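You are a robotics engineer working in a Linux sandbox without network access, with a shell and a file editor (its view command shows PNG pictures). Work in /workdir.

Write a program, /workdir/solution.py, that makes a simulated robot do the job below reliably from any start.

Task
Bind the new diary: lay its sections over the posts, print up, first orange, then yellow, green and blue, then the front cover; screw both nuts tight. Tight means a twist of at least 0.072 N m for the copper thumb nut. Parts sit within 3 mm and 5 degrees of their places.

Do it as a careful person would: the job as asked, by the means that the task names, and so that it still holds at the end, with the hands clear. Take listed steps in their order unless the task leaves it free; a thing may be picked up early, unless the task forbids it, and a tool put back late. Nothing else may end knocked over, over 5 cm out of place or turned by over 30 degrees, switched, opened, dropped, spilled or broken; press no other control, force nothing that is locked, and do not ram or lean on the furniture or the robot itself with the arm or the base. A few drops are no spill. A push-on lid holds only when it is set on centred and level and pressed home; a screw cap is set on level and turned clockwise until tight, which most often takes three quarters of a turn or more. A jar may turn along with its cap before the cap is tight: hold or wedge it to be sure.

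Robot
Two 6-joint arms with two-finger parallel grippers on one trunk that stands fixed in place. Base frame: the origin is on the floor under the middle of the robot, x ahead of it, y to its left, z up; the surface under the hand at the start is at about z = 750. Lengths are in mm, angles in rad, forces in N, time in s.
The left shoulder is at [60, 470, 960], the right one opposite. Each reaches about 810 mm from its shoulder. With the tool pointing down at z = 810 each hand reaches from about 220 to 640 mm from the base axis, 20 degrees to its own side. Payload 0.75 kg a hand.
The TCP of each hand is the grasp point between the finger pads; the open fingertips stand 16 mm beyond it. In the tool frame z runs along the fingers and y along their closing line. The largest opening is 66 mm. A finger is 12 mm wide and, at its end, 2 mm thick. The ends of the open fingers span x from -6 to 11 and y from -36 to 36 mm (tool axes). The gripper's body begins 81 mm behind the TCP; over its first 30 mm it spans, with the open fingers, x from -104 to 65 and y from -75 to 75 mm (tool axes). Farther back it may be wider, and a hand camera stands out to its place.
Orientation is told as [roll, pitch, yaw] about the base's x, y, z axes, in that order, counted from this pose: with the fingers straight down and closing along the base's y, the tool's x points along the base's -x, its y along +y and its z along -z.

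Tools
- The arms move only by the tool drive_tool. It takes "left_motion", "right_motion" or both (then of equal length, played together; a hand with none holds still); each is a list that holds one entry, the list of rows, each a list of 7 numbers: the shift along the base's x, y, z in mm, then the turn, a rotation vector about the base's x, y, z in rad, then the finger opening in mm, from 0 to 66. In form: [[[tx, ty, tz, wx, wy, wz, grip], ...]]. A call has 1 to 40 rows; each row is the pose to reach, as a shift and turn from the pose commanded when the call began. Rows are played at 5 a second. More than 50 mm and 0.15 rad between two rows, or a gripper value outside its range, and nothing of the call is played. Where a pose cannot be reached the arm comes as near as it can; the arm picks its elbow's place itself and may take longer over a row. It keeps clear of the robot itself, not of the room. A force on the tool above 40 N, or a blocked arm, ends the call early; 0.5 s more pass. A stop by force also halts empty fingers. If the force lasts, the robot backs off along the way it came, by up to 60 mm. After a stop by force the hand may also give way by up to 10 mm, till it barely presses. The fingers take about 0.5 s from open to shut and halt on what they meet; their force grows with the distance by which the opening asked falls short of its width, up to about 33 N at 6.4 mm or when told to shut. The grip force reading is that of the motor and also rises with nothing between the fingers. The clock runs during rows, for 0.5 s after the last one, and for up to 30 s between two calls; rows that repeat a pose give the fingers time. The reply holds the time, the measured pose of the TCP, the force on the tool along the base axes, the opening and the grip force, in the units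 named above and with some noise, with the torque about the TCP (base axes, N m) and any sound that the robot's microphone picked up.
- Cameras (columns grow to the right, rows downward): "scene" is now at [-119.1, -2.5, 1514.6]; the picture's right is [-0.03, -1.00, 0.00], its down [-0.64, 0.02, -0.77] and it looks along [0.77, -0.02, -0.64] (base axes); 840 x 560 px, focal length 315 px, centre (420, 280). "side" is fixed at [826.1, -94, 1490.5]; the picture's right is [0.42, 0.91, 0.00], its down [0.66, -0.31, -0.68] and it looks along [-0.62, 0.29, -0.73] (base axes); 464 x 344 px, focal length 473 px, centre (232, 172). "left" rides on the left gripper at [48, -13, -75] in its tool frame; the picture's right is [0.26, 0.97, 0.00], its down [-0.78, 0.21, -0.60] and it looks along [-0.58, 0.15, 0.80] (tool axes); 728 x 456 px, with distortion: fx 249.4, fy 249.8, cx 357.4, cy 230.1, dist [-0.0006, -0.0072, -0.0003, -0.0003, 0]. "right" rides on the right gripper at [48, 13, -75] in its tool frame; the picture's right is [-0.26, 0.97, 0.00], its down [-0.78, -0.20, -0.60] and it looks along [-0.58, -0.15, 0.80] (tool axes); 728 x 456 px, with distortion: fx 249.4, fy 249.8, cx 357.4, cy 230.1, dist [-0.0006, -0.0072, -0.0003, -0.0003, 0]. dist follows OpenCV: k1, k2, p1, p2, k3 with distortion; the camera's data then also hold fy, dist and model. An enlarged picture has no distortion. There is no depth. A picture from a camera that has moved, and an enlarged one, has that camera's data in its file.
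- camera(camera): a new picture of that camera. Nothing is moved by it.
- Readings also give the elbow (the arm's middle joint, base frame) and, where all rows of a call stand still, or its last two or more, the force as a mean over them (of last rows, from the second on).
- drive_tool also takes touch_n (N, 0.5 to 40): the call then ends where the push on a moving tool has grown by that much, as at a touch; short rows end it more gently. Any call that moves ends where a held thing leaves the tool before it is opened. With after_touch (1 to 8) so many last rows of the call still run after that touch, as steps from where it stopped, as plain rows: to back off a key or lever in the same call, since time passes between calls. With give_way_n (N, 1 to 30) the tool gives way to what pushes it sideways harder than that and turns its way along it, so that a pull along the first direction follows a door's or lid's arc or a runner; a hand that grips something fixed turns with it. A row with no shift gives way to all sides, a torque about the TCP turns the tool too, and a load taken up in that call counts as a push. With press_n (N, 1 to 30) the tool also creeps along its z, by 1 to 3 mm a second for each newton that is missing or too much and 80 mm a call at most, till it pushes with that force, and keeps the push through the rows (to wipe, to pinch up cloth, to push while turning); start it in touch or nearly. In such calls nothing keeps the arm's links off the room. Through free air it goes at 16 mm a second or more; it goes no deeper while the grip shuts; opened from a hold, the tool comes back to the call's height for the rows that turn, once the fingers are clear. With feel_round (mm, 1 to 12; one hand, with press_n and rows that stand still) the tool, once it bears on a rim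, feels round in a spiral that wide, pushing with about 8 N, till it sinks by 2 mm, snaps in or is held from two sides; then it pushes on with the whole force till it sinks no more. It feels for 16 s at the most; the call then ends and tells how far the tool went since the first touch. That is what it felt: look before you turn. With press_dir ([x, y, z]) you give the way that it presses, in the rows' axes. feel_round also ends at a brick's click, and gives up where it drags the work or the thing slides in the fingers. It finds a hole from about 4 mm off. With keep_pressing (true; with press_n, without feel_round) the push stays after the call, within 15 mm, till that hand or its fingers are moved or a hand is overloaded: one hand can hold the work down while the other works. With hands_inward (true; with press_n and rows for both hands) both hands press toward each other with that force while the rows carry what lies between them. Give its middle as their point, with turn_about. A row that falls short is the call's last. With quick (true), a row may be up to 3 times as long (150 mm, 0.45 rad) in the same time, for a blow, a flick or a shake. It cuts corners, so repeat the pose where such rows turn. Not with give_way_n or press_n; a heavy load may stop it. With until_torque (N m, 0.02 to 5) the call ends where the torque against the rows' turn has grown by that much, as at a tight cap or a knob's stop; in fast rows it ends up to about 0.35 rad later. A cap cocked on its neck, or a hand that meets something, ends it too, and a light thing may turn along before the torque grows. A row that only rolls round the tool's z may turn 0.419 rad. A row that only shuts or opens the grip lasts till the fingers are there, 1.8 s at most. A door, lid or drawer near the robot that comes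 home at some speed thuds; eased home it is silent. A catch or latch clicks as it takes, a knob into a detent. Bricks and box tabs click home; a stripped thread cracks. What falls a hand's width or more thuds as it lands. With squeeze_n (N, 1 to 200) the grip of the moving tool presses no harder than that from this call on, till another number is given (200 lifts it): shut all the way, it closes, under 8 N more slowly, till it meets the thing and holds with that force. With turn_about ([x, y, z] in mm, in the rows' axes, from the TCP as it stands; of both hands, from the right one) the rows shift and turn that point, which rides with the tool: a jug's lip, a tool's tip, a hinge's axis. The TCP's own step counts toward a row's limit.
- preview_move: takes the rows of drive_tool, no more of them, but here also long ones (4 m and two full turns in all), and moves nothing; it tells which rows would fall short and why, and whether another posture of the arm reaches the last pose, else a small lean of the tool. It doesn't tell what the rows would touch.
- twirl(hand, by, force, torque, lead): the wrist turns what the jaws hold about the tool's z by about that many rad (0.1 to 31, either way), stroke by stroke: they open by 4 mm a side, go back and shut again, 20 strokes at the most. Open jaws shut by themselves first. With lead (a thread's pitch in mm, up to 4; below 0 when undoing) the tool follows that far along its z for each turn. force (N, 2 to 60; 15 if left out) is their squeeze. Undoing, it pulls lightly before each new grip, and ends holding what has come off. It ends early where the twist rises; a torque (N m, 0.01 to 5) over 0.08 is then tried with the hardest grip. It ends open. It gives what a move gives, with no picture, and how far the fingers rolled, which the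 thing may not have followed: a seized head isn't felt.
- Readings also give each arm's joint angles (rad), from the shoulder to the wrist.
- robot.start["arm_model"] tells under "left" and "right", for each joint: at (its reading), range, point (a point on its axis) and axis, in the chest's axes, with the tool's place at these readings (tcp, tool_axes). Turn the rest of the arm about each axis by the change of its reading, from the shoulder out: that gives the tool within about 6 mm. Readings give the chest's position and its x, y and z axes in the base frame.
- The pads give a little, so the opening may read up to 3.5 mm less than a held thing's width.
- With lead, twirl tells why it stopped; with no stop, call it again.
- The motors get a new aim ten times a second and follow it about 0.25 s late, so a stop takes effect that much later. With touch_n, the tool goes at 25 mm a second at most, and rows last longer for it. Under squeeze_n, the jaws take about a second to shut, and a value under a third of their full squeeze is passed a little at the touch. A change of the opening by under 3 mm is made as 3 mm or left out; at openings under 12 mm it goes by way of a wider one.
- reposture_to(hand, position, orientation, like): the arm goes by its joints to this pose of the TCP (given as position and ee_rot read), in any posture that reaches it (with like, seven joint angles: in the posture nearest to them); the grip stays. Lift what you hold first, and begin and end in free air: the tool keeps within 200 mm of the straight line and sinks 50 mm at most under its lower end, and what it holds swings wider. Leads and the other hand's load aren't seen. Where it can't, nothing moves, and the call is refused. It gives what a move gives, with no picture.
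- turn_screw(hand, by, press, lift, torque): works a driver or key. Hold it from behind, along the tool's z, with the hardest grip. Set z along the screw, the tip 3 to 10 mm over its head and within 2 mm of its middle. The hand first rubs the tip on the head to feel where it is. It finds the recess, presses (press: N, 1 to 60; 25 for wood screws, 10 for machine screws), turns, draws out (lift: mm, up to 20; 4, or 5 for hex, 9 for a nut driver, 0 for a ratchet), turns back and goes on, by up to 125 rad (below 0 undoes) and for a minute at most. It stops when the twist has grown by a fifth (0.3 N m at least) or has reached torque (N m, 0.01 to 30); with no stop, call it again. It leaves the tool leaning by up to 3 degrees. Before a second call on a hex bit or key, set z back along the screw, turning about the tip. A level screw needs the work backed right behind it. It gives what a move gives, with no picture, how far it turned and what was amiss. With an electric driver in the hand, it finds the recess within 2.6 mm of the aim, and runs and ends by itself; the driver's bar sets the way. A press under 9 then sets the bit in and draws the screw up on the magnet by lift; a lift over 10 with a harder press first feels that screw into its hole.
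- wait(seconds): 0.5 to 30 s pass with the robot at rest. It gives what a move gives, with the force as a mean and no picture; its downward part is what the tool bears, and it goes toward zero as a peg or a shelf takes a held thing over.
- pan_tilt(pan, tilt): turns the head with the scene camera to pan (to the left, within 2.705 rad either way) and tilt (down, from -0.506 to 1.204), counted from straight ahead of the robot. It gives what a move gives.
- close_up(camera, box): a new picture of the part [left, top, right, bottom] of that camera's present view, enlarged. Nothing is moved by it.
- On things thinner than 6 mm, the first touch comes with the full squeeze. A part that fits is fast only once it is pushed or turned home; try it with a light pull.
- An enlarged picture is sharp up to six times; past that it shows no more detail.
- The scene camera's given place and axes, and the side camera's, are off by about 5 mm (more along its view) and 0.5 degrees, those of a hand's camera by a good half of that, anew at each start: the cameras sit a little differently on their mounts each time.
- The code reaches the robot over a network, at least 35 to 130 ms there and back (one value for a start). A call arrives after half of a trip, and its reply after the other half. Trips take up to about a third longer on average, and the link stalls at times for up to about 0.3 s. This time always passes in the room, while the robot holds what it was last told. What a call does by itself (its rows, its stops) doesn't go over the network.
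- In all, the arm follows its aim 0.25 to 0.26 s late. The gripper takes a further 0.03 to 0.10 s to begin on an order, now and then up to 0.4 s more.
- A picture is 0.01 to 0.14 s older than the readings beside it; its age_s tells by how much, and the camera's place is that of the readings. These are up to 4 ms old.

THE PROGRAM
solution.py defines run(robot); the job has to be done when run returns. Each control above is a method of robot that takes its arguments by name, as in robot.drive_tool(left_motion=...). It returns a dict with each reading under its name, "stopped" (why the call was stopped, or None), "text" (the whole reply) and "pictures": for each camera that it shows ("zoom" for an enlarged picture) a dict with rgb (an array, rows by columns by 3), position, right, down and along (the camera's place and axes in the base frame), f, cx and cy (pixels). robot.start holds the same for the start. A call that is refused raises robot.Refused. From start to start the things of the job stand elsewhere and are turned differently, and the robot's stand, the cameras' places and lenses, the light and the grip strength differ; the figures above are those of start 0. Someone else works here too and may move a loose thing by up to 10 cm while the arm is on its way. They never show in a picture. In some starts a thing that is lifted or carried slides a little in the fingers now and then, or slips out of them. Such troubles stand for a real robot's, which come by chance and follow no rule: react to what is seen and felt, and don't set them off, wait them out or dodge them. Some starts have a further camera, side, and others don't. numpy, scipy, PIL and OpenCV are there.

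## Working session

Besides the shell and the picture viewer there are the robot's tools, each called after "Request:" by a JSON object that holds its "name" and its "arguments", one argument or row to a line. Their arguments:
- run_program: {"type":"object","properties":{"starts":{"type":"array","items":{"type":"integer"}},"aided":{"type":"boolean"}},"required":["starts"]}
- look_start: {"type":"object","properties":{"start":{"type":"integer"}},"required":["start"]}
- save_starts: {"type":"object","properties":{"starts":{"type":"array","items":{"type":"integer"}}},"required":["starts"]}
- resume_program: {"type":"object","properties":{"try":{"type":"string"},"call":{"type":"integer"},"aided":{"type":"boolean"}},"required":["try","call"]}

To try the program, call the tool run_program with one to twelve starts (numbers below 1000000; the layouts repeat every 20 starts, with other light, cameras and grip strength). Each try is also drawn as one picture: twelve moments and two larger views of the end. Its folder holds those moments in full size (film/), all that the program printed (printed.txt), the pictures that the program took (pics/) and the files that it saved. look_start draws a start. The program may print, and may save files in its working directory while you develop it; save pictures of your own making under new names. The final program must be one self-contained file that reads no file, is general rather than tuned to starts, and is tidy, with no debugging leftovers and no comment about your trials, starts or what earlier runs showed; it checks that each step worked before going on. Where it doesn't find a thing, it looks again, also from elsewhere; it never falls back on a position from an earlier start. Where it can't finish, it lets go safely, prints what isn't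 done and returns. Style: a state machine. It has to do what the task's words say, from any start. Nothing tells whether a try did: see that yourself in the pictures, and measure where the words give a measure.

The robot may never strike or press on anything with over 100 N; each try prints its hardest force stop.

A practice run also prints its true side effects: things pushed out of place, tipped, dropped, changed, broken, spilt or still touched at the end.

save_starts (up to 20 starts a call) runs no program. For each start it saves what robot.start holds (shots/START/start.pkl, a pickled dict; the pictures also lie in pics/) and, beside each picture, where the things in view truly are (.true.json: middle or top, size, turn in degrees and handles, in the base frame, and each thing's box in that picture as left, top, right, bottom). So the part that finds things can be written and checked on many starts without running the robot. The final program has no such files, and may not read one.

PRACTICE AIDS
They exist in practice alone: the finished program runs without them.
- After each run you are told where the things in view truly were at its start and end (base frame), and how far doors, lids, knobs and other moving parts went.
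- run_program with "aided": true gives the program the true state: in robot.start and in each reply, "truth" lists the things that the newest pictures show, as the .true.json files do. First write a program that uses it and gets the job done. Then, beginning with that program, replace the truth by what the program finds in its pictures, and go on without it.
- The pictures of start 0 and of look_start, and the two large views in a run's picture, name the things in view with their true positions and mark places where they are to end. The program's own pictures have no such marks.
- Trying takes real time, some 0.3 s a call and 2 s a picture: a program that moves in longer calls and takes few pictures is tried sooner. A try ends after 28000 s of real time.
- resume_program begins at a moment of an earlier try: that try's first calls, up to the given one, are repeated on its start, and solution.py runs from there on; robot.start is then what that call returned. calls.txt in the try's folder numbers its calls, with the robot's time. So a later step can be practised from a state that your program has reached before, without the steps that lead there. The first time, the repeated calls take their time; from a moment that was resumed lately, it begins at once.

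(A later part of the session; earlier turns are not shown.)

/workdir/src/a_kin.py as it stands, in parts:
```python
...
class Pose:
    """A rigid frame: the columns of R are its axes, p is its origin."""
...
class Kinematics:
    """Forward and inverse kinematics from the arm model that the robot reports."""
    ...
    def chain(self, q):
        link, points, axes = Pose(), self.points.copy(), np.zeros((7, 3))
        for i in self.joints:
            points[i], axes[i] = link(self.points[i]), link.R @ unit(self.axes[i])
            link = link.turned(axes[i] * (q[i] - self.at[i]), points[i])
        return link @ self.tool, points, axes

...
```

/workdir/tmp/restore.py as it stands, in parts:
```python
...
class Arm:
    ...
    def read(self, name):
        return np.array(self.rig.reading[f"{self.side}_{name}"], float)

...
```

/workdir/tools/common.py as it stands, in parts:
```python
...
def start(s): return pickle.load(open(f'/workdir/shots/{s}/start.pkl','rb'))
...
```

```bash
cd /workdir; f=runs/087_start1034/printed.txt; n=$(grep -n "== .* set_nut" $f | head -1 | cut -d: -f1); tail -n +$n $f | grep -v '^ *$' | cut -c1-210 | head -90; grep -n "^[A-Z_]*: \|^==" $f | tail -22
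```

```text
== [438] set_nut t=900
   fit240 sight_held_nut [442] q0.69 n24 d [-0.2  0.1  1.3] [ 0. -0.  0.]
   [442] held [-2.7 -0.1 16.1] 18.6
   fit241 sight_post [443] q0.80 n15 d [-0.5  0.5 -0. ] [0. 0. 0.]
   fit242 sight_post [443] q0.80 n15 d [-0.5  0.5 -0. ] [-0.  0.  0.]
      [445] nudge [ 0.7 -0.2 -1. ] p [394.2  -1.  835.7] q [0.95, 0.942, 0.748, 0.007, 1.438] extra [-1.0, -7.0, 4.0, 2.0, -4.0] aim-read [ 4.7  1.7 12.1] F [-10.4 -13.4  -0.7] True
      [446] nudge [-0.   0.5  2.3] p [395.6  -0.7 838. ] q [0.948, 0.941, 0.742, 0.007, 1.441] extra [1.0, -10.0, 10.0, 2.0, -7.0] aim-read [ 4.1  4.1 29.8] F [ 3.4  4.6 -4.6] True
      [447] nudge [-1.1  0.3  0.5] p [395.8  -0.2 841.8] q [0.948, 0.93, 0.751, 0.006, 1.434] extra [2.0, -1.0, 4.0, 2.0, 0.0] aim-read [ 0.2  4.3 24.6] F [11.8 16.1 -1.1] True
      [448] nudge [-1.3 -0.1 -2.6] p [392.1  -0.2 837.4] q [0.954, 0.937, 0.753, 0.006, 1.438] extra [-1.0, -4.0, 4.0, 2.0, -4.0] aim-read [-0.3  3.3  9.8] F [-6.8 -9.6  0.2] True
      [449] nudge [ 1.7 -0.1  0.9] p [393.1   1.3 838.5] q [0.954, 0.943, 0.737, 0.004, 1.444] extra [-4.0, -10.0, 16.0, 5.0, -10.0] aim-read [ 4.2  1.9 12.1] F [ -9.7 -13.6  -0.2] True
      [450] nudge [ 0.8 -1.3 -0. ] p [395.8   0.2 837.8] q [0.95, 0.943, 0.739, 0.004, 1.439] extra [-2.0, -12.0, 17.0, 5.0, -5.0] aim-read [ 3.2 -0.3 17.1] F [ 2.7  4.1 -0.7] True
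      [451] nudge [-1.3 -0.4  0.6] p [394.   -0.6 840. ] q [0.949, 0.934, 0.749, 0.01, 1.44] extra [0.0, -7.0, 14.0, -2.0, -6.0] aim-read [ 2.9  2.  25.2] F [ 9.2 14.  -1.5] True
   [451] settle right [-0.13 -0.23  1.43] calls 7 Fz -1.5
      [452] nudge [ 0.1  0.2 -1.6] p [394.8  -0.6 837.5] q [0.949, 0.94, 0.746, 0.006, 1.439] extra [-0.0, -9.0, 14.0, 2.0, -5.0] aim-read [ 2.   1.8 11. ] F [ -8.7 -12.5  -0.9] True
      [453] nudge [-0.5  0.2 -0.8] p [394.5  -0.2 837.1] q [0.95, 0.941, 0.746, 0.007, 1.437] extra [-0.0, -8.0, 13.0, 2.0, -3.0] aim-read [ 1.   2.6 11. ] F [ 0.2 -1.5  1. ] True
      [454] nudge [-0.3 -0.1 -1.6] p [394.5  -0.2 836.9] q [0.95, 0.941, 0.747, 0.007, 1.437] extra [0.0, -5.0, 12.0, 2.0, -2.0] aim-read [ 0.8  3.2 10.2] F [-3.8 -4.8  0.3] True
      [455] nudge [-0.3 -0.1 -1.6] p [394.6   0.1 836.6] q [0.95, 0.939, 0.75, 0.007, 1.432] extra [0.0, -0.0, 8.0, 2.0, 3.0] aim-read [0.2 3.1 8.9] F [-2.2 -3.1  2.3] True
      [456] nudge [-0.4 -0.4 -1.4] p [394.3  -1.2 831.6] q [0.95, 0.948, 0.751, 0.006, 1.432] extra [1.0, -7.0, 8.0, 2.0, 2.0] aim-read [-0.4  3.3 11.5] F [ -8.7 -10.9  -1.3] True
      [457] nudge [-0.1  0.6 -0.8] p [394.3  -1.  831.6] q [0.949, 0.951, 0.744, 0.007, 1.437] extra [2.0, -8.0, 12.0, 2.0, -3.0] aim-read [-0.8  5.  11.8] F [ -9.5 -13.5  -1.5] True
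      [458] nudge [-0.1  0.5 -1.6] p [394.3  -0.7 831.5] q [0.95, 0.956, 0.735, 0.006, 1.444] extra [2.0, -8.0, 17.0, 2.0, -9.0] aim-read [-1.1  5.3 10.3] F [-1.1 -3.   3.5] True
      [459] nudge [-0.1  0.3 -1.6] p [394.7  -0.3 831.4] q [0.95, 0.956, 0.736, 0.006, 1.44] extra [3.0, -3.0, 13.0, 2.0, -6.0] aim-read [-1.5  5.2  8.9] F [4.3 5.1 6.8] True
      [460] nudge [-0.4 -0.1 -1.6] p [394.7  -0.3 831.4] q [0.95, 0.958, 0.732, 0.005, 1.443] extra [3.0, -2.0, 16.0, 4.0, -9.0] aim-read [-1.9  5.2  7.2] F [ -9.7 -14.2   4.6] True
      [461] nudge [-0.4 -0.  -1.6] p [394.9  -0.  831.6] q [0.95, 0.964, 0.72, 0.005, 1.452] extra [3.0, -5.0, 25.0, 4.0, -18.0] aim-read [-2.6  4.9  5.4] F [ 0.7 -1.7  8.2] True
   [461] sink right [0.78 0.32 5.11] calls 10 Fz 8.2
      [465] nudge [0. 0. 1.] p [395.6   0.2 831.6] q [0.948, 0.957, 0.734, 0.006, 1.445] extra [1.0, -2.0, 3.0, 3.0, -11.0] aim-read [ 3.3  6.8 27.1] F [10.2 13.  -0.6] True
      [466] nudge [0.  0.1 0.8] p [395.6   0.2 831.6] q [0.948, 0.954, 0.738, 0.006, 1.441] extra [1.0, -2.0, -2.0, 2.0, -7.0] aim-read [ 3.   6.6 27.3] F [ 8.8 12.  -1.1] True
      [467] nudge [-0.   0.1  0.8] p [395.5   0.2 831.6] q [0.948, 0.953, 0.742, 0.006, 1.438] extra [1.0, -2.0, -4.0, 2.0, -4.0] aim-read [ 2.8  6.5 27.8] F [11.4 14.  -1.3] True
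      [468] nudge [0.1 0.1 0.8] p [395.5   0.1 831.7] q [0.948, 0.952, 0.742, 0.006, 1.438] extra [2.0, -3.0, -5.0, 2.0, -4.0] aim-read [ 2.9  6.6 28.5] F [ 2.4  1.8 -5.8] True
      [469] nudge [0.1 0.1 0.7] p [395.4   0.2 832.9] q [0.948, 0.951, 0.74, 0.006, 1.441] extra [1.0, -3.0, -2.0, 2.0, -7.0] aim-read [ 3.   6.6 28. ] F [-5.9 -8.6 -6.7] True
   [469] settle right [-0.2  -0.08  0.27] calls 5 Fz -6.7
      [470] nudge [ 0.2 -3.1 -0.2] p [395.5  -0.1 831.6] q [0.946, 0.949, 0.749, 0.01, 1.434] extra [-0.0, -8.0, 2.0, -2.0, 1.0] aim-read [ 5.3  2.4 28.9] F [11.4 16.4 -4.3] True
      [471] nudge [ 0.1 -2.9  0.8] p [394.7  -1.3 831.9] q [0.945, 0.943, 0.759, 0.012, 1.432] extra [-2.0, -10.0, 5.0, -4.0, 3.0] aim-read [ 6.1  0.7 29.3] F [ 5.3  6.5 -7.4] True
      [472] nudge [ 0.7 -1.9  0.6] p [394.6  -1.2 832.3] q [0.945, 0.943, 0.758, 0.012, 1.433] extra [-5.0, -14.0, 13.0, -4.0, 2.0] aim-read [ 6.9 -1.3 29.4] F [12.4 18.9 -6.8] True
      [473] nudge [ 0.8 -2.   0.2] p [394.6  -1.3 832.6] q [0.945, 0.94, 0.763, 0.012, 1.429] extra [-8.0, -15.0, 14.0, -4.0, 5.0] aim-read [ 7.7 -3.2 29.3] F [10.8 18.  -5.6] True
      [474] nudge [ 0.8 -1.9  0. ] p [394.4  -3.2 834. ] q [0.944, 0.929, 0.78, 0.012, 1.423] extra [-10.0, -7.0, 3.0, -4.0, 11.0] aim-read [ 8.7 -3.2 27.8] F [ 4.1  9.5 -6. ] True
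      [475] nudge [ 1.  -0.4 -1.1] p [394.5  -3.6 834.9] q [0.943, 0.928, 0.778, 0.013, 1.427] extra [-11.0, -3.0, 2.0, -5.0, 8.0] aim-read [ 9.3 -3.5 13.9] F [-1.8 -0.1 -1.3] True
      [476] nudge [ 0.9 -0.1 -1.8] p [394.8  -3.5 833.8] q [0.942, 0.93, 0.777, 0.013, 1.425] extra [-12.0, 1.0, -1.0, -5.0, 9.0] aim-read [10.3 -3.2 11.1] F [-2.7  0.   1.6] True
   [476] settle right [-0.82  0.21  1.2 ] calls 7 Fz 1.6
   [477] drift 0.5 hand -5.2  
      [478] nudge [ 0.   0.  -1.6] p [395.1  -3.5 833.1] q [0.942, 0.931, 0.779, 0.013, 1.422] extra [-11.0, 4.0, -5.0, -5.0, 12.0] aim-read [10.  -3.1 10.2] F [-4.4 -1.3  1. ] True
      [479] nudge [-0.2 -0.  -1.6] p [395.4  -3.2 831.8] q [0.941, 0.943, 0.759, 0.014, 1.437] extra [-10.0, -5.0, 14.0, -6.0, -2.0] aim-read [ 9.1 -3.1 10. ] F [-4.2 -2.4  2.3] True
      [480] nudge [-0.5 -0.2 -1.6] p [395.7  -3.  831.7] q [0.941, 0.943, 0.761, 0.014, 1.434] extra [-10.0, -2.0, 13.0, -6.0, 1.0] aim-read [ 7.7 -3.4  8. ] F [4.  6.5 6.1] True
      [481] nudge [-0.7 -0.4 -1.6] p [395.8  -3.1 831.7] q [0.941, 0.943, 0.761, 0.014, 1.434] extra [-9.0, -0.0, 14.0, -6.0, 1.0] aim-read [ 5.5 -4.3  4.6] F [-1.3  1.   5.8] True
      [482] nudge [-0.8 -0.3 -1.6] p [395.7  -3.2 831.6] q [0.941, 0.937, 0.772, 0.015, 1.424] extra [-8.0, 7.0, 5.0, -7.0, 10.0] aim-read [ 3.4 -4.9  1.4] F [-7.2 -6.6  4.5] True
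      [483] nudge [-0.7 -0.3 -1.6] p [395.7  -3.1 831.6] q [0.941, 0.94, 0.766, 0.015, 1.429] extra [-7.0, 6.0, 12.0, -6.0, 5.0] aim-read [ 2.  -4.7 -0.2] F [0.8 0.9 7.4] True
   [483] sink right [0.87 0.4  2.82] calls 6 Fz 7.4
   [483] caught True
== [483] run_down t=972
   [484] stroke True q6 2.35 0.11 gap 18.6 [395.1  -1.  846.8]
      [486] nudge [-0.4  0.9 -1.6] p [395.8  -4.4 843.8] q [0.947, 0.956, 0.747, 0.008, 1.45] extra [-10.0, -5.0, 25.0, 1.0, -15.0] aim-read [ 4.3 -0.2  6. ] F [-10.3 -12.5   4.6] True
      [487] nudge [-0.8  0.8 -1.6] p [396.1  -4.  843.8] q [0.947, 0.961, 0.738, 0.008, 1.456] extra [-8.0, -6.0, 25.0, 1.0, -21.0] aim-read [3.5 0.6 5. ] F [-5.5 -6.5  6.7] True
      [488] nudge [-1.   0.4 -1.6] p [397.2  -2.7 843.6] q [0.947, 0.964, 0.733, 0.009, 1.451] extra [-6.0, -6.0, 25.0, -0.0, -17.0] aim-read [2.4 1.  5.6] F [2.4 4.9 8.7] True
      [489] nudge [-1.9 -0.6 -0.3] p [396.7  -2.9 844.1] q [0.948, 0.957, 0.745, 0.006, 1.444] extra [-5.0, -3.0, 22.0, 3.0, -10.0] aim-read [ 1.6  1.5 19.9] F [ 6.5  9.2 -0.5] True
   [489] sink right [1.85 0.55 6.56] calls 4 Fz -0.5
      [491] nudge [-2.3 -1.7  1.4] p [396.7  -2.7 845.2] q [0.948, 0.954, 0.747, 0.006, 1.442] extra [1.0, -8.0, 15.0, 3.0, -8.0] aim-read [-0.1  4.9 25.3] F [10.1 14.3 -3. ] True
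      [492] nudge [-1.6 -0.6  2.3] p [394.   -3.8 848.1] q [0.951, 0.938, 0.77, 0.006, 1.436] extra [0.0, -1.0, 2.0, 3.0, -2.0] aim-read [ 0.5  5.5 24.6] F [10.9 14.8 -1.9] True
   [492] settle right [-0.76 -0.27 -0.03] calls 2 Fz -1.9
   fit243 sight_nut [495] q0.52 n22 d [-0.  1. -0.] [-0. -0. -0.]
   [495] nut at [394.8  -2.5 830.8] 
      [496] nudge [ 0.8 -0.1 -1.2] p [394.2  -2.5 846.7] q [0.951, 0.943, 0.764, 0.007, 1.434] extra [-2.0, -1.0, 2.0, 2.0, -0.0] aim-read [ 4.6  2.4 11. ] F [ -9.2 -12.7  -0.2] True
      [497] nudge [ 0.4 -0.   1.1] p [396.1  -0.5 848.3] q [0.951, 0.942, 0.76, 0.007, 1.426] extra [-2.0, -3.0, 6.0, 2.0, 8.0] aim-read [ 4.6  1.1 18.9] F [ 5.8 10.1  0.3] True
      [498] nudge [-1.1 -1.6 -0.2] p [395.4  -5.2 847.3] q [0.947, 0.935, 0.776, 0.007, 1.431] extra [2.0, -1.0, 0.0, 1.0, 3.0] aim-read [ 3.3  3.  25.3] F [ 7.1 10.7 -3.3] True
      [499] nudge [-0.5  2.2  0.7] p [394.5  -2.7 848.8] q [0.951, 0.937, 0.768, 0.007, 1.433] extra [1.0, -0.0, 2.0, 2.0, 1.0] aim-read [ 1.4  5.7 16.6] F [-5.9 -8.9 -1.4] True
   [499] settle right [-0.25 -0.24  0.75] calls 4 Fz -1.4
   [500] grasp right 18.6 30.3
   [502] stroke True q6 2.35 0.12 gap 18.6 [396.4  -3.2 849. ]
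   [503] settle right [2.45 0.19 0.55] calls 0 Fz 0.5
   fit244 sight_nut [506] q0.56 n24 d [ 0.3  0.4 -0. ] [-0. -0. -0.]
   [506] nut at [395.   -2.1 830.2] 
      [507] nudge [-1.5 -0.9 -2.3] p [395.6  -2.1 844.7] q [0.949, 0.946, 0.765, 0.01, 1.426] extra [1.0, -0.0, -5.0, -1.0, 8.0] aim-read [ 0.2  3.1 14.4] F [4.3 7.1 0.6] True
      [508] nudge [-0.5  0.   2.7] p [395.2  -1.5 849.4] q [0.951, 0.94, 0.76, 0.007, 1.434] extra [-1.0, -1.0, 4.0, 2.0, 0.0] aim-read [ 0.4  4.5 24.5] F [10.2 14.6 -1.4] True
      [509] nudge [-0.2 -0.5 -1.1] p [394.   -2.9 849.1] q [0.951, 0.938, 0.766, 0.007, 1.438] extra [-1.0, 2.0, 0.0, 2.0, -3.0] aim-read [ 1.3  4.7 18.9] F [1.9 2.8 0.5] True
      [510] nudge [ 0.8  0.7 -0.8] p [395.1  -1.3 848. ] q [0.951, 0.942, 0.761, 0.007, 1.431] extra [-2.0, 3.0, -2.0, 2.0, 4.0] aim-read [ 2.   4.2 10. ] F [ -8.  -12.    1.2] True
   [510] settle right [ 0.1   0.77 -0.07] calls 4 Fz 1.2
   [511] grasp right 18.6 29.7
   [513] stroke True q6 2.35 0.09 gap 18.6 [396.5  -2.5 846.5]
      [515] nudge [-1.7  0.2  2.7] p [396.2  -2.7 844.1] q [0.949, 0.956, 0.748, 0.005, 1.442] extra [3.0, -5.0, 19.0, 3.0, -7.0] aim-read [-2.3  4.8 21.9] F [ 8.7 10.4 -0.5] True
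      [516] nudge [-0.9  0.5  3. ] p [392.   -1.8 844.5] q [0.956, 0.948, 0.761, 0.007, 1.438] extra [-1.0, -4.0, 10.0, 1.0, -4.0] aim-read [ 0.9  4.2 24.5] F [10.6 14.3 -2.5] True
      [517] nudge [ 2.1 -0.2  2.4] p [393.3  -1.5 848.3] q [0.954, 0.946, 0.752, 0.006, 1.445] extra [-3.0, -5.0, 16.0, 3.0, -10.0] aim-read [ 5.9  3.1 26. ] F [-1.3 -1.2 -2.7] True
   [517] settle right [-1.67  0.66  0.16] calls 3 Fz -2.7
   fit245 sight_nut [520] q0.50 n23 d [ 0.3  0.4 -0. ] [-0. -0. -0.]
   [520] nut at [395.3  -1.8 829.6] 
      [521] nudge [ 1.3 -1.9 -0.4] p [396.1   0.5 850.7] q [0.95, 0.946, 0.744, 0.012, 1.439] extra [1.0, -1.0, 13.0, -3.0, -5.0] aim-read [ 3.8  0.6 19.8] F [ 6.8 10.2  0.4] True
      [522] nudge [-0.6 -1.8 -2.1] p [394.4  -2.1 847.2] q [0.949, 0.94, 0.767, 0.013, 1.43] extra [0.0, 4.0, -3.0, -5.0, 4.0] aim-read [ 5.1  1.7 23.5] F [10.4 15.3 -1.2] True
      [523] nudge [0.7 0.3 0.7] p [395.4  -1.6 851.4] q [0.949, 0.941, 0.751, 0.012, 1.444] extra [0.0, 3.0, 10.0, -3.0, -10.0] aim-read [ 6.   3.1 21.5] F [-4.6 -5.9 -2.4] True
      [524] nudge [-0.1 -0.1 -2.7] p [396.3  -1.9 845.1] q [0.949, 0.948, 0.759, 0.007, 1.429] extra [0.0, 2.0, 0.0, 1.0, 5.0] aim-read [3.9 1.8 9.6] F [-6.8 -9.7  1. ] True
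      [525] nudge [-0.8  0.1  2.4] p [395.8  -2.6 844.9] q [0.949, 0.952, 0.752, 0.007, 1.44] extra [1.0, -9.0, 12.0, 2.0, -6.0] aim-read [ 2.3  3.5 26.3] F [ 7.2  9.6 -2.2] True
      [526] nudge [-0.4  0.7  2.6] p [395.3  -3.  848. ] q [0.949, 0.947, 0.752, 0.009, 1.446] extra [3.0, -8.0, 13.0, -0.0, -12.0] aim-read [ 1.   5.4 25.8] F [ 6.4  8.7 -2.4] True
      [527] nudge [-0.   1.   0.1] p [394.9  -0.  850. ] q [0.952, 0.944, 0.75, 0.008, 1.438] extra [0.0, -3.0, 10.0, 0.0, -4.0] aim-read [ 1.2  5.4 18.1] F [-5.8 -7.9 -1.1] True
      [528] nudge [ 0.3 -1.4 -1.5] p [393.9  -1.2 846.1] q [0.952, 0.945, 0.761, 0.01, 1.432] extra [-1.0, -3.0, 3.0, -1.0, 2.0] aim-read [ 2.5  1.1 13.3] F [3.  6.  1.3] True
261:== [292] fetch t=610
272:== [305] hand_over t=646
279:== [321] thread t=678
303:== [345] lower t=719
305:== [360] check_part t=748
312:== [362] choose t=748
319:== [365] find_nut t=763
322:== [366] pick_nut t=763
329:PICK_NUT: the nut has slid in the fingers
330:== [387] recover t=803
331:== [388] pass_nut t=805
336:== [419] pick_nut t=860
344:== [438] set_nut t=900
391:== [483] run_down t=972
492:== [591] tighten t=1213
514:== [632] choose t=1264
521:== [635] find_nut t=1272
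525:== [639] pick_nut t=1280
542:== [658] pass_nut t=1319
561:== [678] pick_nut t=1355
581:PICK_NUT: the right arm was stopped: stopped in row 9 (right hand): the held thing left the tool; the commanded pose is now the measured one
582:== [699] finish t=1399
```

```bash
cd /workdir; cat > tmp/w1.py <<'E'
import pickle,glob,numpy as np,re,os
SAG = np.array([0, 3.1, 0, 2.8, 13, 7, 0]) * 1e-3
ST = np.array([4.2, 2.8, 0, 6.2, 1, 1, 3.5]) * 1e-3
LS = np.array([0, 1.5, 0, 0.1, 4, 3, 0]) * 1e-3
fs=sorted(glob.glob('runs/0[5-8]*/log.pkl'),key=os.path.getmtime)[-70:]
rows=[]
for f in fs:
    try: L=pickle.load(open(f,'rb'))
    except Exception as e: continue
    sn=sorted((k,v[0]) for k,v in L.get('snaps',{}).items())
    if not sn: continue
    for c,side,n,aim,q,wish,push,load,cargo in L['moves']:
        if n!=1: continue
        st=[s for k,s in sn if k<c]
        ex=aim-wish-(ST+LS*abs(load))*push+SAG*load
        rows.append((f,c,st[-1] if st else '',*(ex+wish-q),q[3]))
import collections
by=collections.defaultdict(list)
for r in rows: by[r[2]].append(r)
print(len(fs),len(rows))
for s,rs in by.items():
    a=np.array([r[3:10] for r in rs])*1e3
    w=np.abs(a[:,4:6]).max(1)
    print(s,len(rs),'wrist pct',np.percentile(w,[50,90,99,100]).round(),'n>40',(w>40).sum(),'q3',np.percentile(np.abs(a[:,3]),[50,90,99,100]).round(), sorted({r[0].split('/')[1] for r,x in zip(rs,w) if x>40})[:6])
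E
timeout 500 python3 tmp/w1.py
```

```text
60 15053
set_nut 3831 wrist pct [ 5. 11. 18. 29.] n>40 0 q3 [ 3. 11. 25. 36.] []
try_nut 22 wrist pct [ 8. 10. 11. 11.] n>40 0 q3 [ 3.  6. 11. 11.] []
pass_nut 779 wrist pct [ 4. 10. 15. 19.] n>40 0 q3 [ 4. 10. 20. 30.] []
pick_nut 1545 wrist pct [ 5. 11. 17. 22.] n>40 0 q3 [ 4. 12. 22. 30.] []
run_down 4085 wrist pct [ 4.  9. 15. 21.] n>40 0 q3 [ 4. 10. 18. 32.] []
tighten 152 wrist pct [3. 6. 9. 9.] n>40 0 q3 [ 4.  7. 10. 14.] []
fetch 484 wrist pct [ 4.  8. 15. 19.] n>40 0 q3 [2. 5. 9. 9.] []
thread 2919 wrist pct [ 4.  7. 11. 18.] n>40 0 q3 [ 2.  4.  6. 11.] []
lower 544 wrist pct [ 5. 11. 16. 18.] n>40 0 q3 [1. 4. 7. 9.] []
hand_over 662 wrist pct [ 3.  7. 65. 71.] n>40 16 q3 [ 3.  6. 57. 61.] ['071_start1022']
slide_cradle 6 wrist pct [ 5. 15. 19. 20.] n>40 0 q3 [4. 5. 6. 6.] []
press_down 20 wrist pct [2. 6. 8. 8.] n>40 0 q3 [2. 4. 8. 9.] []
retrieve 4 wrist pct [3. 7. 9. 9.] n>40 0 q3 [2. 3. 3. 3.] []
```

```bash
cd /workdir; grep -h "drive_tool: \[" runs/0[4-8]*/printed.txt | sed 's/^ *\[[0-9]*\] //; s/[0-9.]\+/N/g' | cut -c1-220 | sort | uniq -c | sort -rn | head -14; grep -l "out of reach" runs/0[4-8]*/printed.txt | head; python3 - <<'E'
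import pickle,numpy as np
exec(open('src/a_kin.py').read())
s=pickle.load(open('shots/1034/start.pkl','rb'))
k=Kinematics(s['arm_model']['right'],Pose(np.array(s['chest axes']).T,s['chest position']))
print(k.low,k.high)
for q3 in (0.2,0.3,0.4,0.5,0.6,0.65,0.7,0.75,0.9):
    q=np.array([0.95,0.95,0,q3,0,1.43,0]); print(q3,np.linalg.norm(k.chain(q)[1][5]-k.shoulder).round(1))
E
```

```text
    136 drive_tool: ['stops so far: N'] None
    134 drive_tool: ['stopped in row N (right hand): the torque grew by the amount asked; the commanded pose is now the measured one'] stopped in row N (right hand): the torque grew by the amount asked; the commanded pose is now
     95 drive_tool: ['stops so far: N, the hardest at N N'] None
     10 drive_tool: ['stopped in row N (right hand): the held thing left the tool; the commanded pose is now the measured one'] stopped in row N (right hand): the held thing left the tool; the commanded pose is now the measured 
      9 drive_tool: ['stopped in row N (left hand): the held thing left the tool; the commanded pose is now the measured one'] stopped in row N (left hand): the held thing left the tool; the commanded pose is now the measured on
      5 drive_tool: ['heard: thud'] None
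      4 drive_tool: ["right hand out of reach, approached as far as the arm can: row N (row N: the arm would meet the robot's body; short by N mm and N rad)"] None
      3 drive_tool: ['heard: thud, thud'] None
      1 drive_tool: ['stops so far: N, the hardest at N N', 'stopped in row N (right hand): the force on the tool passed its limit at N N (the readings are from after the stop); the commanded pose is now the measured one'] stopp
      1 drive_tool: ['stops so far: N', 'stopped in row N (left hand): the arm was blocked; the commanded pose is now the measured one'] stopped in row N (left hand): the arm was blocked; the commanded pose is now the measured o
      1 drive_tool: ['stops so far: N', 'stopped in row N (left hand): the arm was blocked (hand on something outside); the commanded pose is now the measured one'] stopped in row N (left hand): the arm was blocked (hand on some
      1 drive_tool: ['stopped in row N (right hand): the force on the tool passed its limit at N N (the readings are from after the stop); the commanded pose is now the measured one'] stopped in row N (right hand): the force on 
      1 drive_tool: ['stopped in row N (left hand): the arm was blocked (hand on the other arm); the commanded pose is now the measured one'] stopped in row N (left hand): the arm was blocked (hand on the other arm); the command
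      1 drive_tool: ['heard: thud, thud', 'stopped in row N (right hand): the held thing left the tool; the commanded pose is now the measured one'] stopped in row N (right hand): the held thing left the tool; the commanded pose
runs/053_start411/printed.txt
[-3.05433 -1.81514  0.       0.03491 -3.05433 -1.8326  -3.05433] [3.05433 1.22173 0.      3.10669 3.05433 2.19911 3.05433]
0.2 605.9
0.3 605.0
0.4 602.7
0.5 598.9
0.6 593.5
0.65 590.3
0.7 586.7
0.75 582.8
0.9 568.7
```

```bash
cd /workdir; sed -n '483,485p;500,503p' runs/087_start1034/calls.txt; cat runs/081_start1034/solution.py | head; cat runs/085_start1034/solution.py; sed -n 1,200p src/c_cam.py | grep -n "^def \|^class \|    def " 
```

```text
483 971.9 s drive_tool
484 983.3 s drive_tool
485 984.8 s drive_tool
500 1006.6 s drive_tool
501 1008.0 s drive_tool
502 1017.9 s drive_tool
503 1019.3 s drive_tool
def run(robot):
    print('\n'.join(l for l in robot.start['text'].split('\n') if not l.startswith(('left_','chest','head'))))
def show(r):
    print(*[r['right_'+k] for k in ('position','ee_rot','wrist_force','torque','joint angles','finger_gap')],[l for l in r['text'].split('\n') if not l.startswith(('left','chest','head','right','time'))])
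def run(robot):
    show(robot.start)
    show(robot.drive_tool(right_motion=[[[0,0,0,0,0,0,34]]*4]))
    show(robot.drive_tool(right_motion=[[[0,0,z,0,0,0,34] for z in (2,5,10,15,20,25,30,30)]]))
    show(robot.drive_tool(right_motion=[[[0,0,z,0,0,0,34] for z in (2,5,10,15,20,20)]]))
8:def ramp(values, low, high):
12:def sample(image, pixels):
19:def colour_cast(rgb):
29:class View:
32:    def __init__(self, picture, cast, scale=1.0):
44:    def project(self, points):
48:    def shows(self, pixels, border=4):
51:    def rays(self, pixels):
55:    def on_level(self, pixels, height):
59:    def mask(self, colour, blur=0.0):
92:class Solid:
95:    def __init__(self, corners, colour, traced=True):
103:    def distance(self, eye, rays):
111:    def silhouette(self, eye):
126:def first_hit(view, pixels, bodies):
139:class Outline:
142:    def __init__(self, view, solids, pose, others, spacing):
165:    def slopes(self, pose):
173:    def lookup(self, pixels, blur=0.0):
181:    def contrast(self, turns, shifts, scale):
187:    def measure(self, pose, width):
```

```bash
cd /workdir; cat tools/common.py; sed -n 28,60p src/c_cam.py; sed -n 205,272p src/c_cam.py; ls runs/079_start1034/pics | sed -n '150,175p' | tr '\n' ' '; ls runs/079_start1034/pics | grep png | tail -50 | tr '\n' ' '
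```

```text
import json,glob,pickle,sys
import numpy as np
np.set_printoptions(precision=2,suppress=True,linewidth=170)
def truth(s):
    T={'nuts':[]}
    for f in sorted(glob.glob(f'/workdir/shots/{s}/pics/*.true.json')):
        for t in json.load(open(f))['things']:
            if 'nut' in t['name']:
                if t['centre'] not in T['nuts']: T['nuts'].append(t['centre'])
            else: T[t['name']]=t
    return T
def start(s): return pickle.load(open(f'/workdir/shots/{s}/start.pkl','rb'))
def loadpic(f):
    from PIL import Image
    d=json.load(open(f[:-4]+'.json')); d={k:(np.array(v) if isinstance(v,list) else v) for k,v in d.items()}
    d['rgb']=np.array(Image.open(f).convert('RGB')); return d
def draw(view,solids,pose,others=(),k=2,img=None,crop=True,spacing=5.0,Outline=None):
    import cv2
    o=Outline(view,solids,pose,others,spacing)
    off,cl=o.measure(pose,2.5)
    im=cv2.resize(view.rgb,None,fx=k,fy=k,interpolation=cv2.INTER_CUBIC) if img is None else img
    u=view.project(pose(o.points))
    for p,d,c in zip(u,off,cl):
        col=(0,255,0) if c>0.3 and abs(d)<1 else (255,0,255) if c>0.3 else (255,0,0)
        cv2.circle(im,tuple(np.round(((p+.5)*k-.5)*16).astype(int)),20,col,-1,cv2.LINE_AA,4)
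    if crop and len(u):
        a=np.maximum((u.min(0)-25)*k,0).astype(int); b=((u.max(0)+25)*k).astype(int); im=im[a[1]:b[1],a[0]:b[0]]
    return im
def sheet(ims,cols,w,h,out='/workdir/tmp/m.png',labels=None):
    import cv2
    rows=(len(ims)+cols-1)//cols; M=np.zeros((rows*h,cols*w,3),np.uint8)
    for i,im in enumerate(ims):
        k=min(w/im.shape[1],h/im.shape[0]); im=cv2.resize(im,(int(im.shape[1]*k),int(im.shape[0]*k)),interpolation=cv2.INTER_AREA if k<1 else cv2.INTER_CUBIC)
        y,x=i//cols*h,i%cols*w; M[y:y+im.shape[0],x:x+im.shape[1]]=im
        if labels: cv2.putText(M,str(labels[i]),(x+2,y+12),0,0.42,(255,0,255),1,cv2.LINE_AA)
    cv2.imwrite(out,M[:,:,::-1])

class View:
    """A picture with its pinhole camera; `pose` has x right, y down and z along the view."""

    def __init__(self, picture, cast, scale=1.0):
        self.f, self.centre = scale * picture["f"], scale * np.array([picture["cx"], picture["cy"]]) - 0.5
        self.pose = frame(picture["down"], picture["along"], picture["position"])
        self.rgb = cv2.resize(np.ascontiguousarray(picture["rgb"], np.uint8), None, fx=scale, fy=scale,
                              interpolation=cv2.INTER_AREA)
        self.size = np.array(self.rgb.shape[1::-1])
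        self.light = cv2.GaussianBlur((self.rgb / np.float32(255)) ** GAMMA, (0, 0), 0.7)
        smooth = cv2.GaussianBlur(self.rgb / cast.astype(np.float32), (0, 0), 0.8)
        self.hue, self.chroma, value = cv2.split(cv2.cvtColor(smooth, cv2.COLOR_RGB2HSV))
        self.value = value / max(np.percentile(value[::4, ::4], 95), 120)
        self.masks = {}

    def project(self, points):
        local = self.pose.inv()(points)
        return self.centre + self.f * local[..., :2] / np.maximum(local[..., 2:], 1e-3)

    def shows(self, pixels, border=4):
        return np.all((pixels > border) & (pixels < self.size - 1 - border), axis=-1)

    def rays(self, pixels):
        flat = (np.asarray(pixels, float) - self.centre) / self.f
        return unit(np.concatenate([flat, np.ones_like(flat[..., :1])], -1) @ self.pose.R.T)

    def on_level(self, pixels, height):
        rays = self.rays(pixels)
        return self.pose.p + rays * (height - self.pose.p[2]) / rays[..., 2:]

    def mask(self, colour, blur=0.0):
        """How much each pixel looks like the named colour, from 0 to 1."""
def spread(shift, turn, lever=(0, 0, 0), axes=np.eye(3)):
    """Covariance of a pose: shifts in mm, and turns in degrees about a point `lever` short of the origin."""
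    modes = np.zeros((6, 6))
    modes[:3, :3] = (axes * shift).T
    modes[3:, 3:] = (axes * np.radians(turn)).T
    modes[3:, :3] = np.cross(modes[3:, 3:], lever)
    return modes.T @ modes + np.diag([1e-4] * 3 + [1e-8] * 3)


class Fit:
    """The pose of a body that best explains its edges in the views, near a guess with a known spread."""

    def __init__(self, views, solids, guess, prior, others=(), spacing=5.0):
        self.views, self.solids, self.others, self.spacing = views, solids, others, spacing
        self.guess, self.stiffness = guess, np.linalg.inv(prior)
        self.pose, self.quality, self.support, self.covariance = guess, 0.0, 0.0, prior
        results = [self.refine(pose, (5.0, 3.0, 2.5)) for pose in self.search(prior)]
        if results:
            results.append(self.refine(guess, (2.5, 2.5, 2.5)))
            _, self.pose, self.quality, self.support, self.covariance = max(results, key=lambda r: r[0])

    def outlines(self, pose, thinning=1.0):
        return [Outline(view, self.solids, pose, self.others, self.spacing * thinning) for view in self.views]

    def search(self, prior):
        """Coarse to fine random search on blurred colour masks; returns the best few distinct poses."""
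        random = np.random.default_rng(0)
        outlines = self.outlines(self.guess)
        thinning = max(1.0, sum(len(o.points) for o in outlines) / 160)
        slopes = np.vstack([o.slopes(self.guess) for o in outlines])
        if len(slopes) < 6:
            return []
        metric = slopes.T @ slopes / len(slopes)
        roam = np.sqrt(np.trace(metric @ prior))
        kept, scatter = np.zeros((1, 6)), 1.5 * prior
        for scale in [s for s in (12.0, 8.0, 5.0, 5.0, 3.0, 3.0, 2.0) if s < max(0.6 * roam, 2.5)]:
            steps = np.vstack([kept, kept[random.integers(len(kept), size=1800)]
                               + random.standard_normal((1800, 6)) @ np.linalg.cholesky(scatter).T])
            turns = Rotation.from_rotvec(steps[:, 3:]).as_matrix() @ self.guess.R
            outlines = self.outlines(self.guess.stepped(kept[0]), thinning)
            score = sum(o.contrast(turns, self.guess.p + steps[:, :3], scale) for o in outlines)
            score = score / max(sum(len(o.points) for o in outlines), 1)
            steps = steps[np.argsort(0.002 * np.sum(steps @ self.stiffness * steps, axis=1) - score)]
            kept = []
            while len(steps) and len(kept) < 16:
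                kept.append(steps[0])
                apart = steps - steps[0]
                steps = steps[np.sum(apart @ metric * apart, axis=1) > (0.8 * scale) ** 2]
            kept, scatter = np.array(kept), np.linalg.inv(4 * self.stiffness + 8 * metric / scale ** 2)
        return [self.guess.stepped(step) for step in kept[:2]]

    def refine(self, pose, widths):
        """Robust least squares on the edges, to a fraction of a pixel."""
        for width in widths:
            outlines = self.outlines(pose)
            slopes = np.vstack([o.slopes(pose) for o in outlines])
            offsets, clear = np.hstack([o.measure(pose, width) for o in outlines])
            trust = clear * np.where(np.hstack([o.plain for o in outlines]), 1.0, 0.3)
            away, step = self.guess.step_to(pose), np.zeros(6)
            for tolerance in (width, 1.5, 1.0, 0.7, 0.7):
                weight = 0.5 * trust / (1 + ((offsets - slopes @ step) / tolerance) ** 2) ** 2
                normal = slopes.T @ (weight[:, None] * slopes) + self.stiffness
                step = np.linalg.solve(normal, slopes.T @ (weight * offsets) - self.stiffness @ away)
            pose = pose.stepped(step)
        support = np.sum(clear * ramp(np.abs(offsets - slopes @ step), 1.6, 0.8))
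        away = self.guess.step_to(pose)
        quality = support / max(len(offsets), 6)
        return quality - 0.002 * away @ self.stiffness @ away, pose, quality, support, np.linalg.inv(normal)
302_zoom.png 308_zoom.json 308_zoom.png 309_zoom.json 309_zoom.png 319_zoom.json 319_zoom.png 320_zoom.json 320_zoom.png 327_zoom.json 327_zoom.png 328_zoom.json 328_zoom.png 332_zoom.json 332_zoom.png 333_zoom.json 333_zoom.png 336_zoom.json 336_zoom.png 343_zoom.json 343_zoom.png 347_zoom.json 347_zoom.png 363_zoom.json 363_zoom.png 366_zoom.json 525_zoom.png 529_zoom.png 530_zoom.png 536_zoom.png 537_zoom.png 542_zoom.png 543_zoom.png 549_zoom.png 550_zoom.png 554_zoom.png 555_zoom.png 561_zoom.png 562_zoom.png 567_zoom.png 568_zoom.png 574_zoom.png 575_zoom.png 579_zoom.png 580_zoom.png 586_zoom.png 587_zoom.png 592_zoom.png 593_zoom.png 599_zoom.png 600_zoom.png 604_zoom.png 605_zoom.png 611_zoom.png 612_zoom.png 617_zoom.png 618_zoom.png 624_zoom.png 625_zoom.png 629_zoom.png 630_zoom.png 634_zoom.png 636_zoom.png 640_zoom.png 678_zoom.png 683_zoom.png 700_zoom.png 704_zoom.png 705_zoom.png 729_zoom.png 733_zoom.png 756_zoom.png 760_zoom.png 779_zoom.png 806_zoom.png 810_zoom.png 
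```

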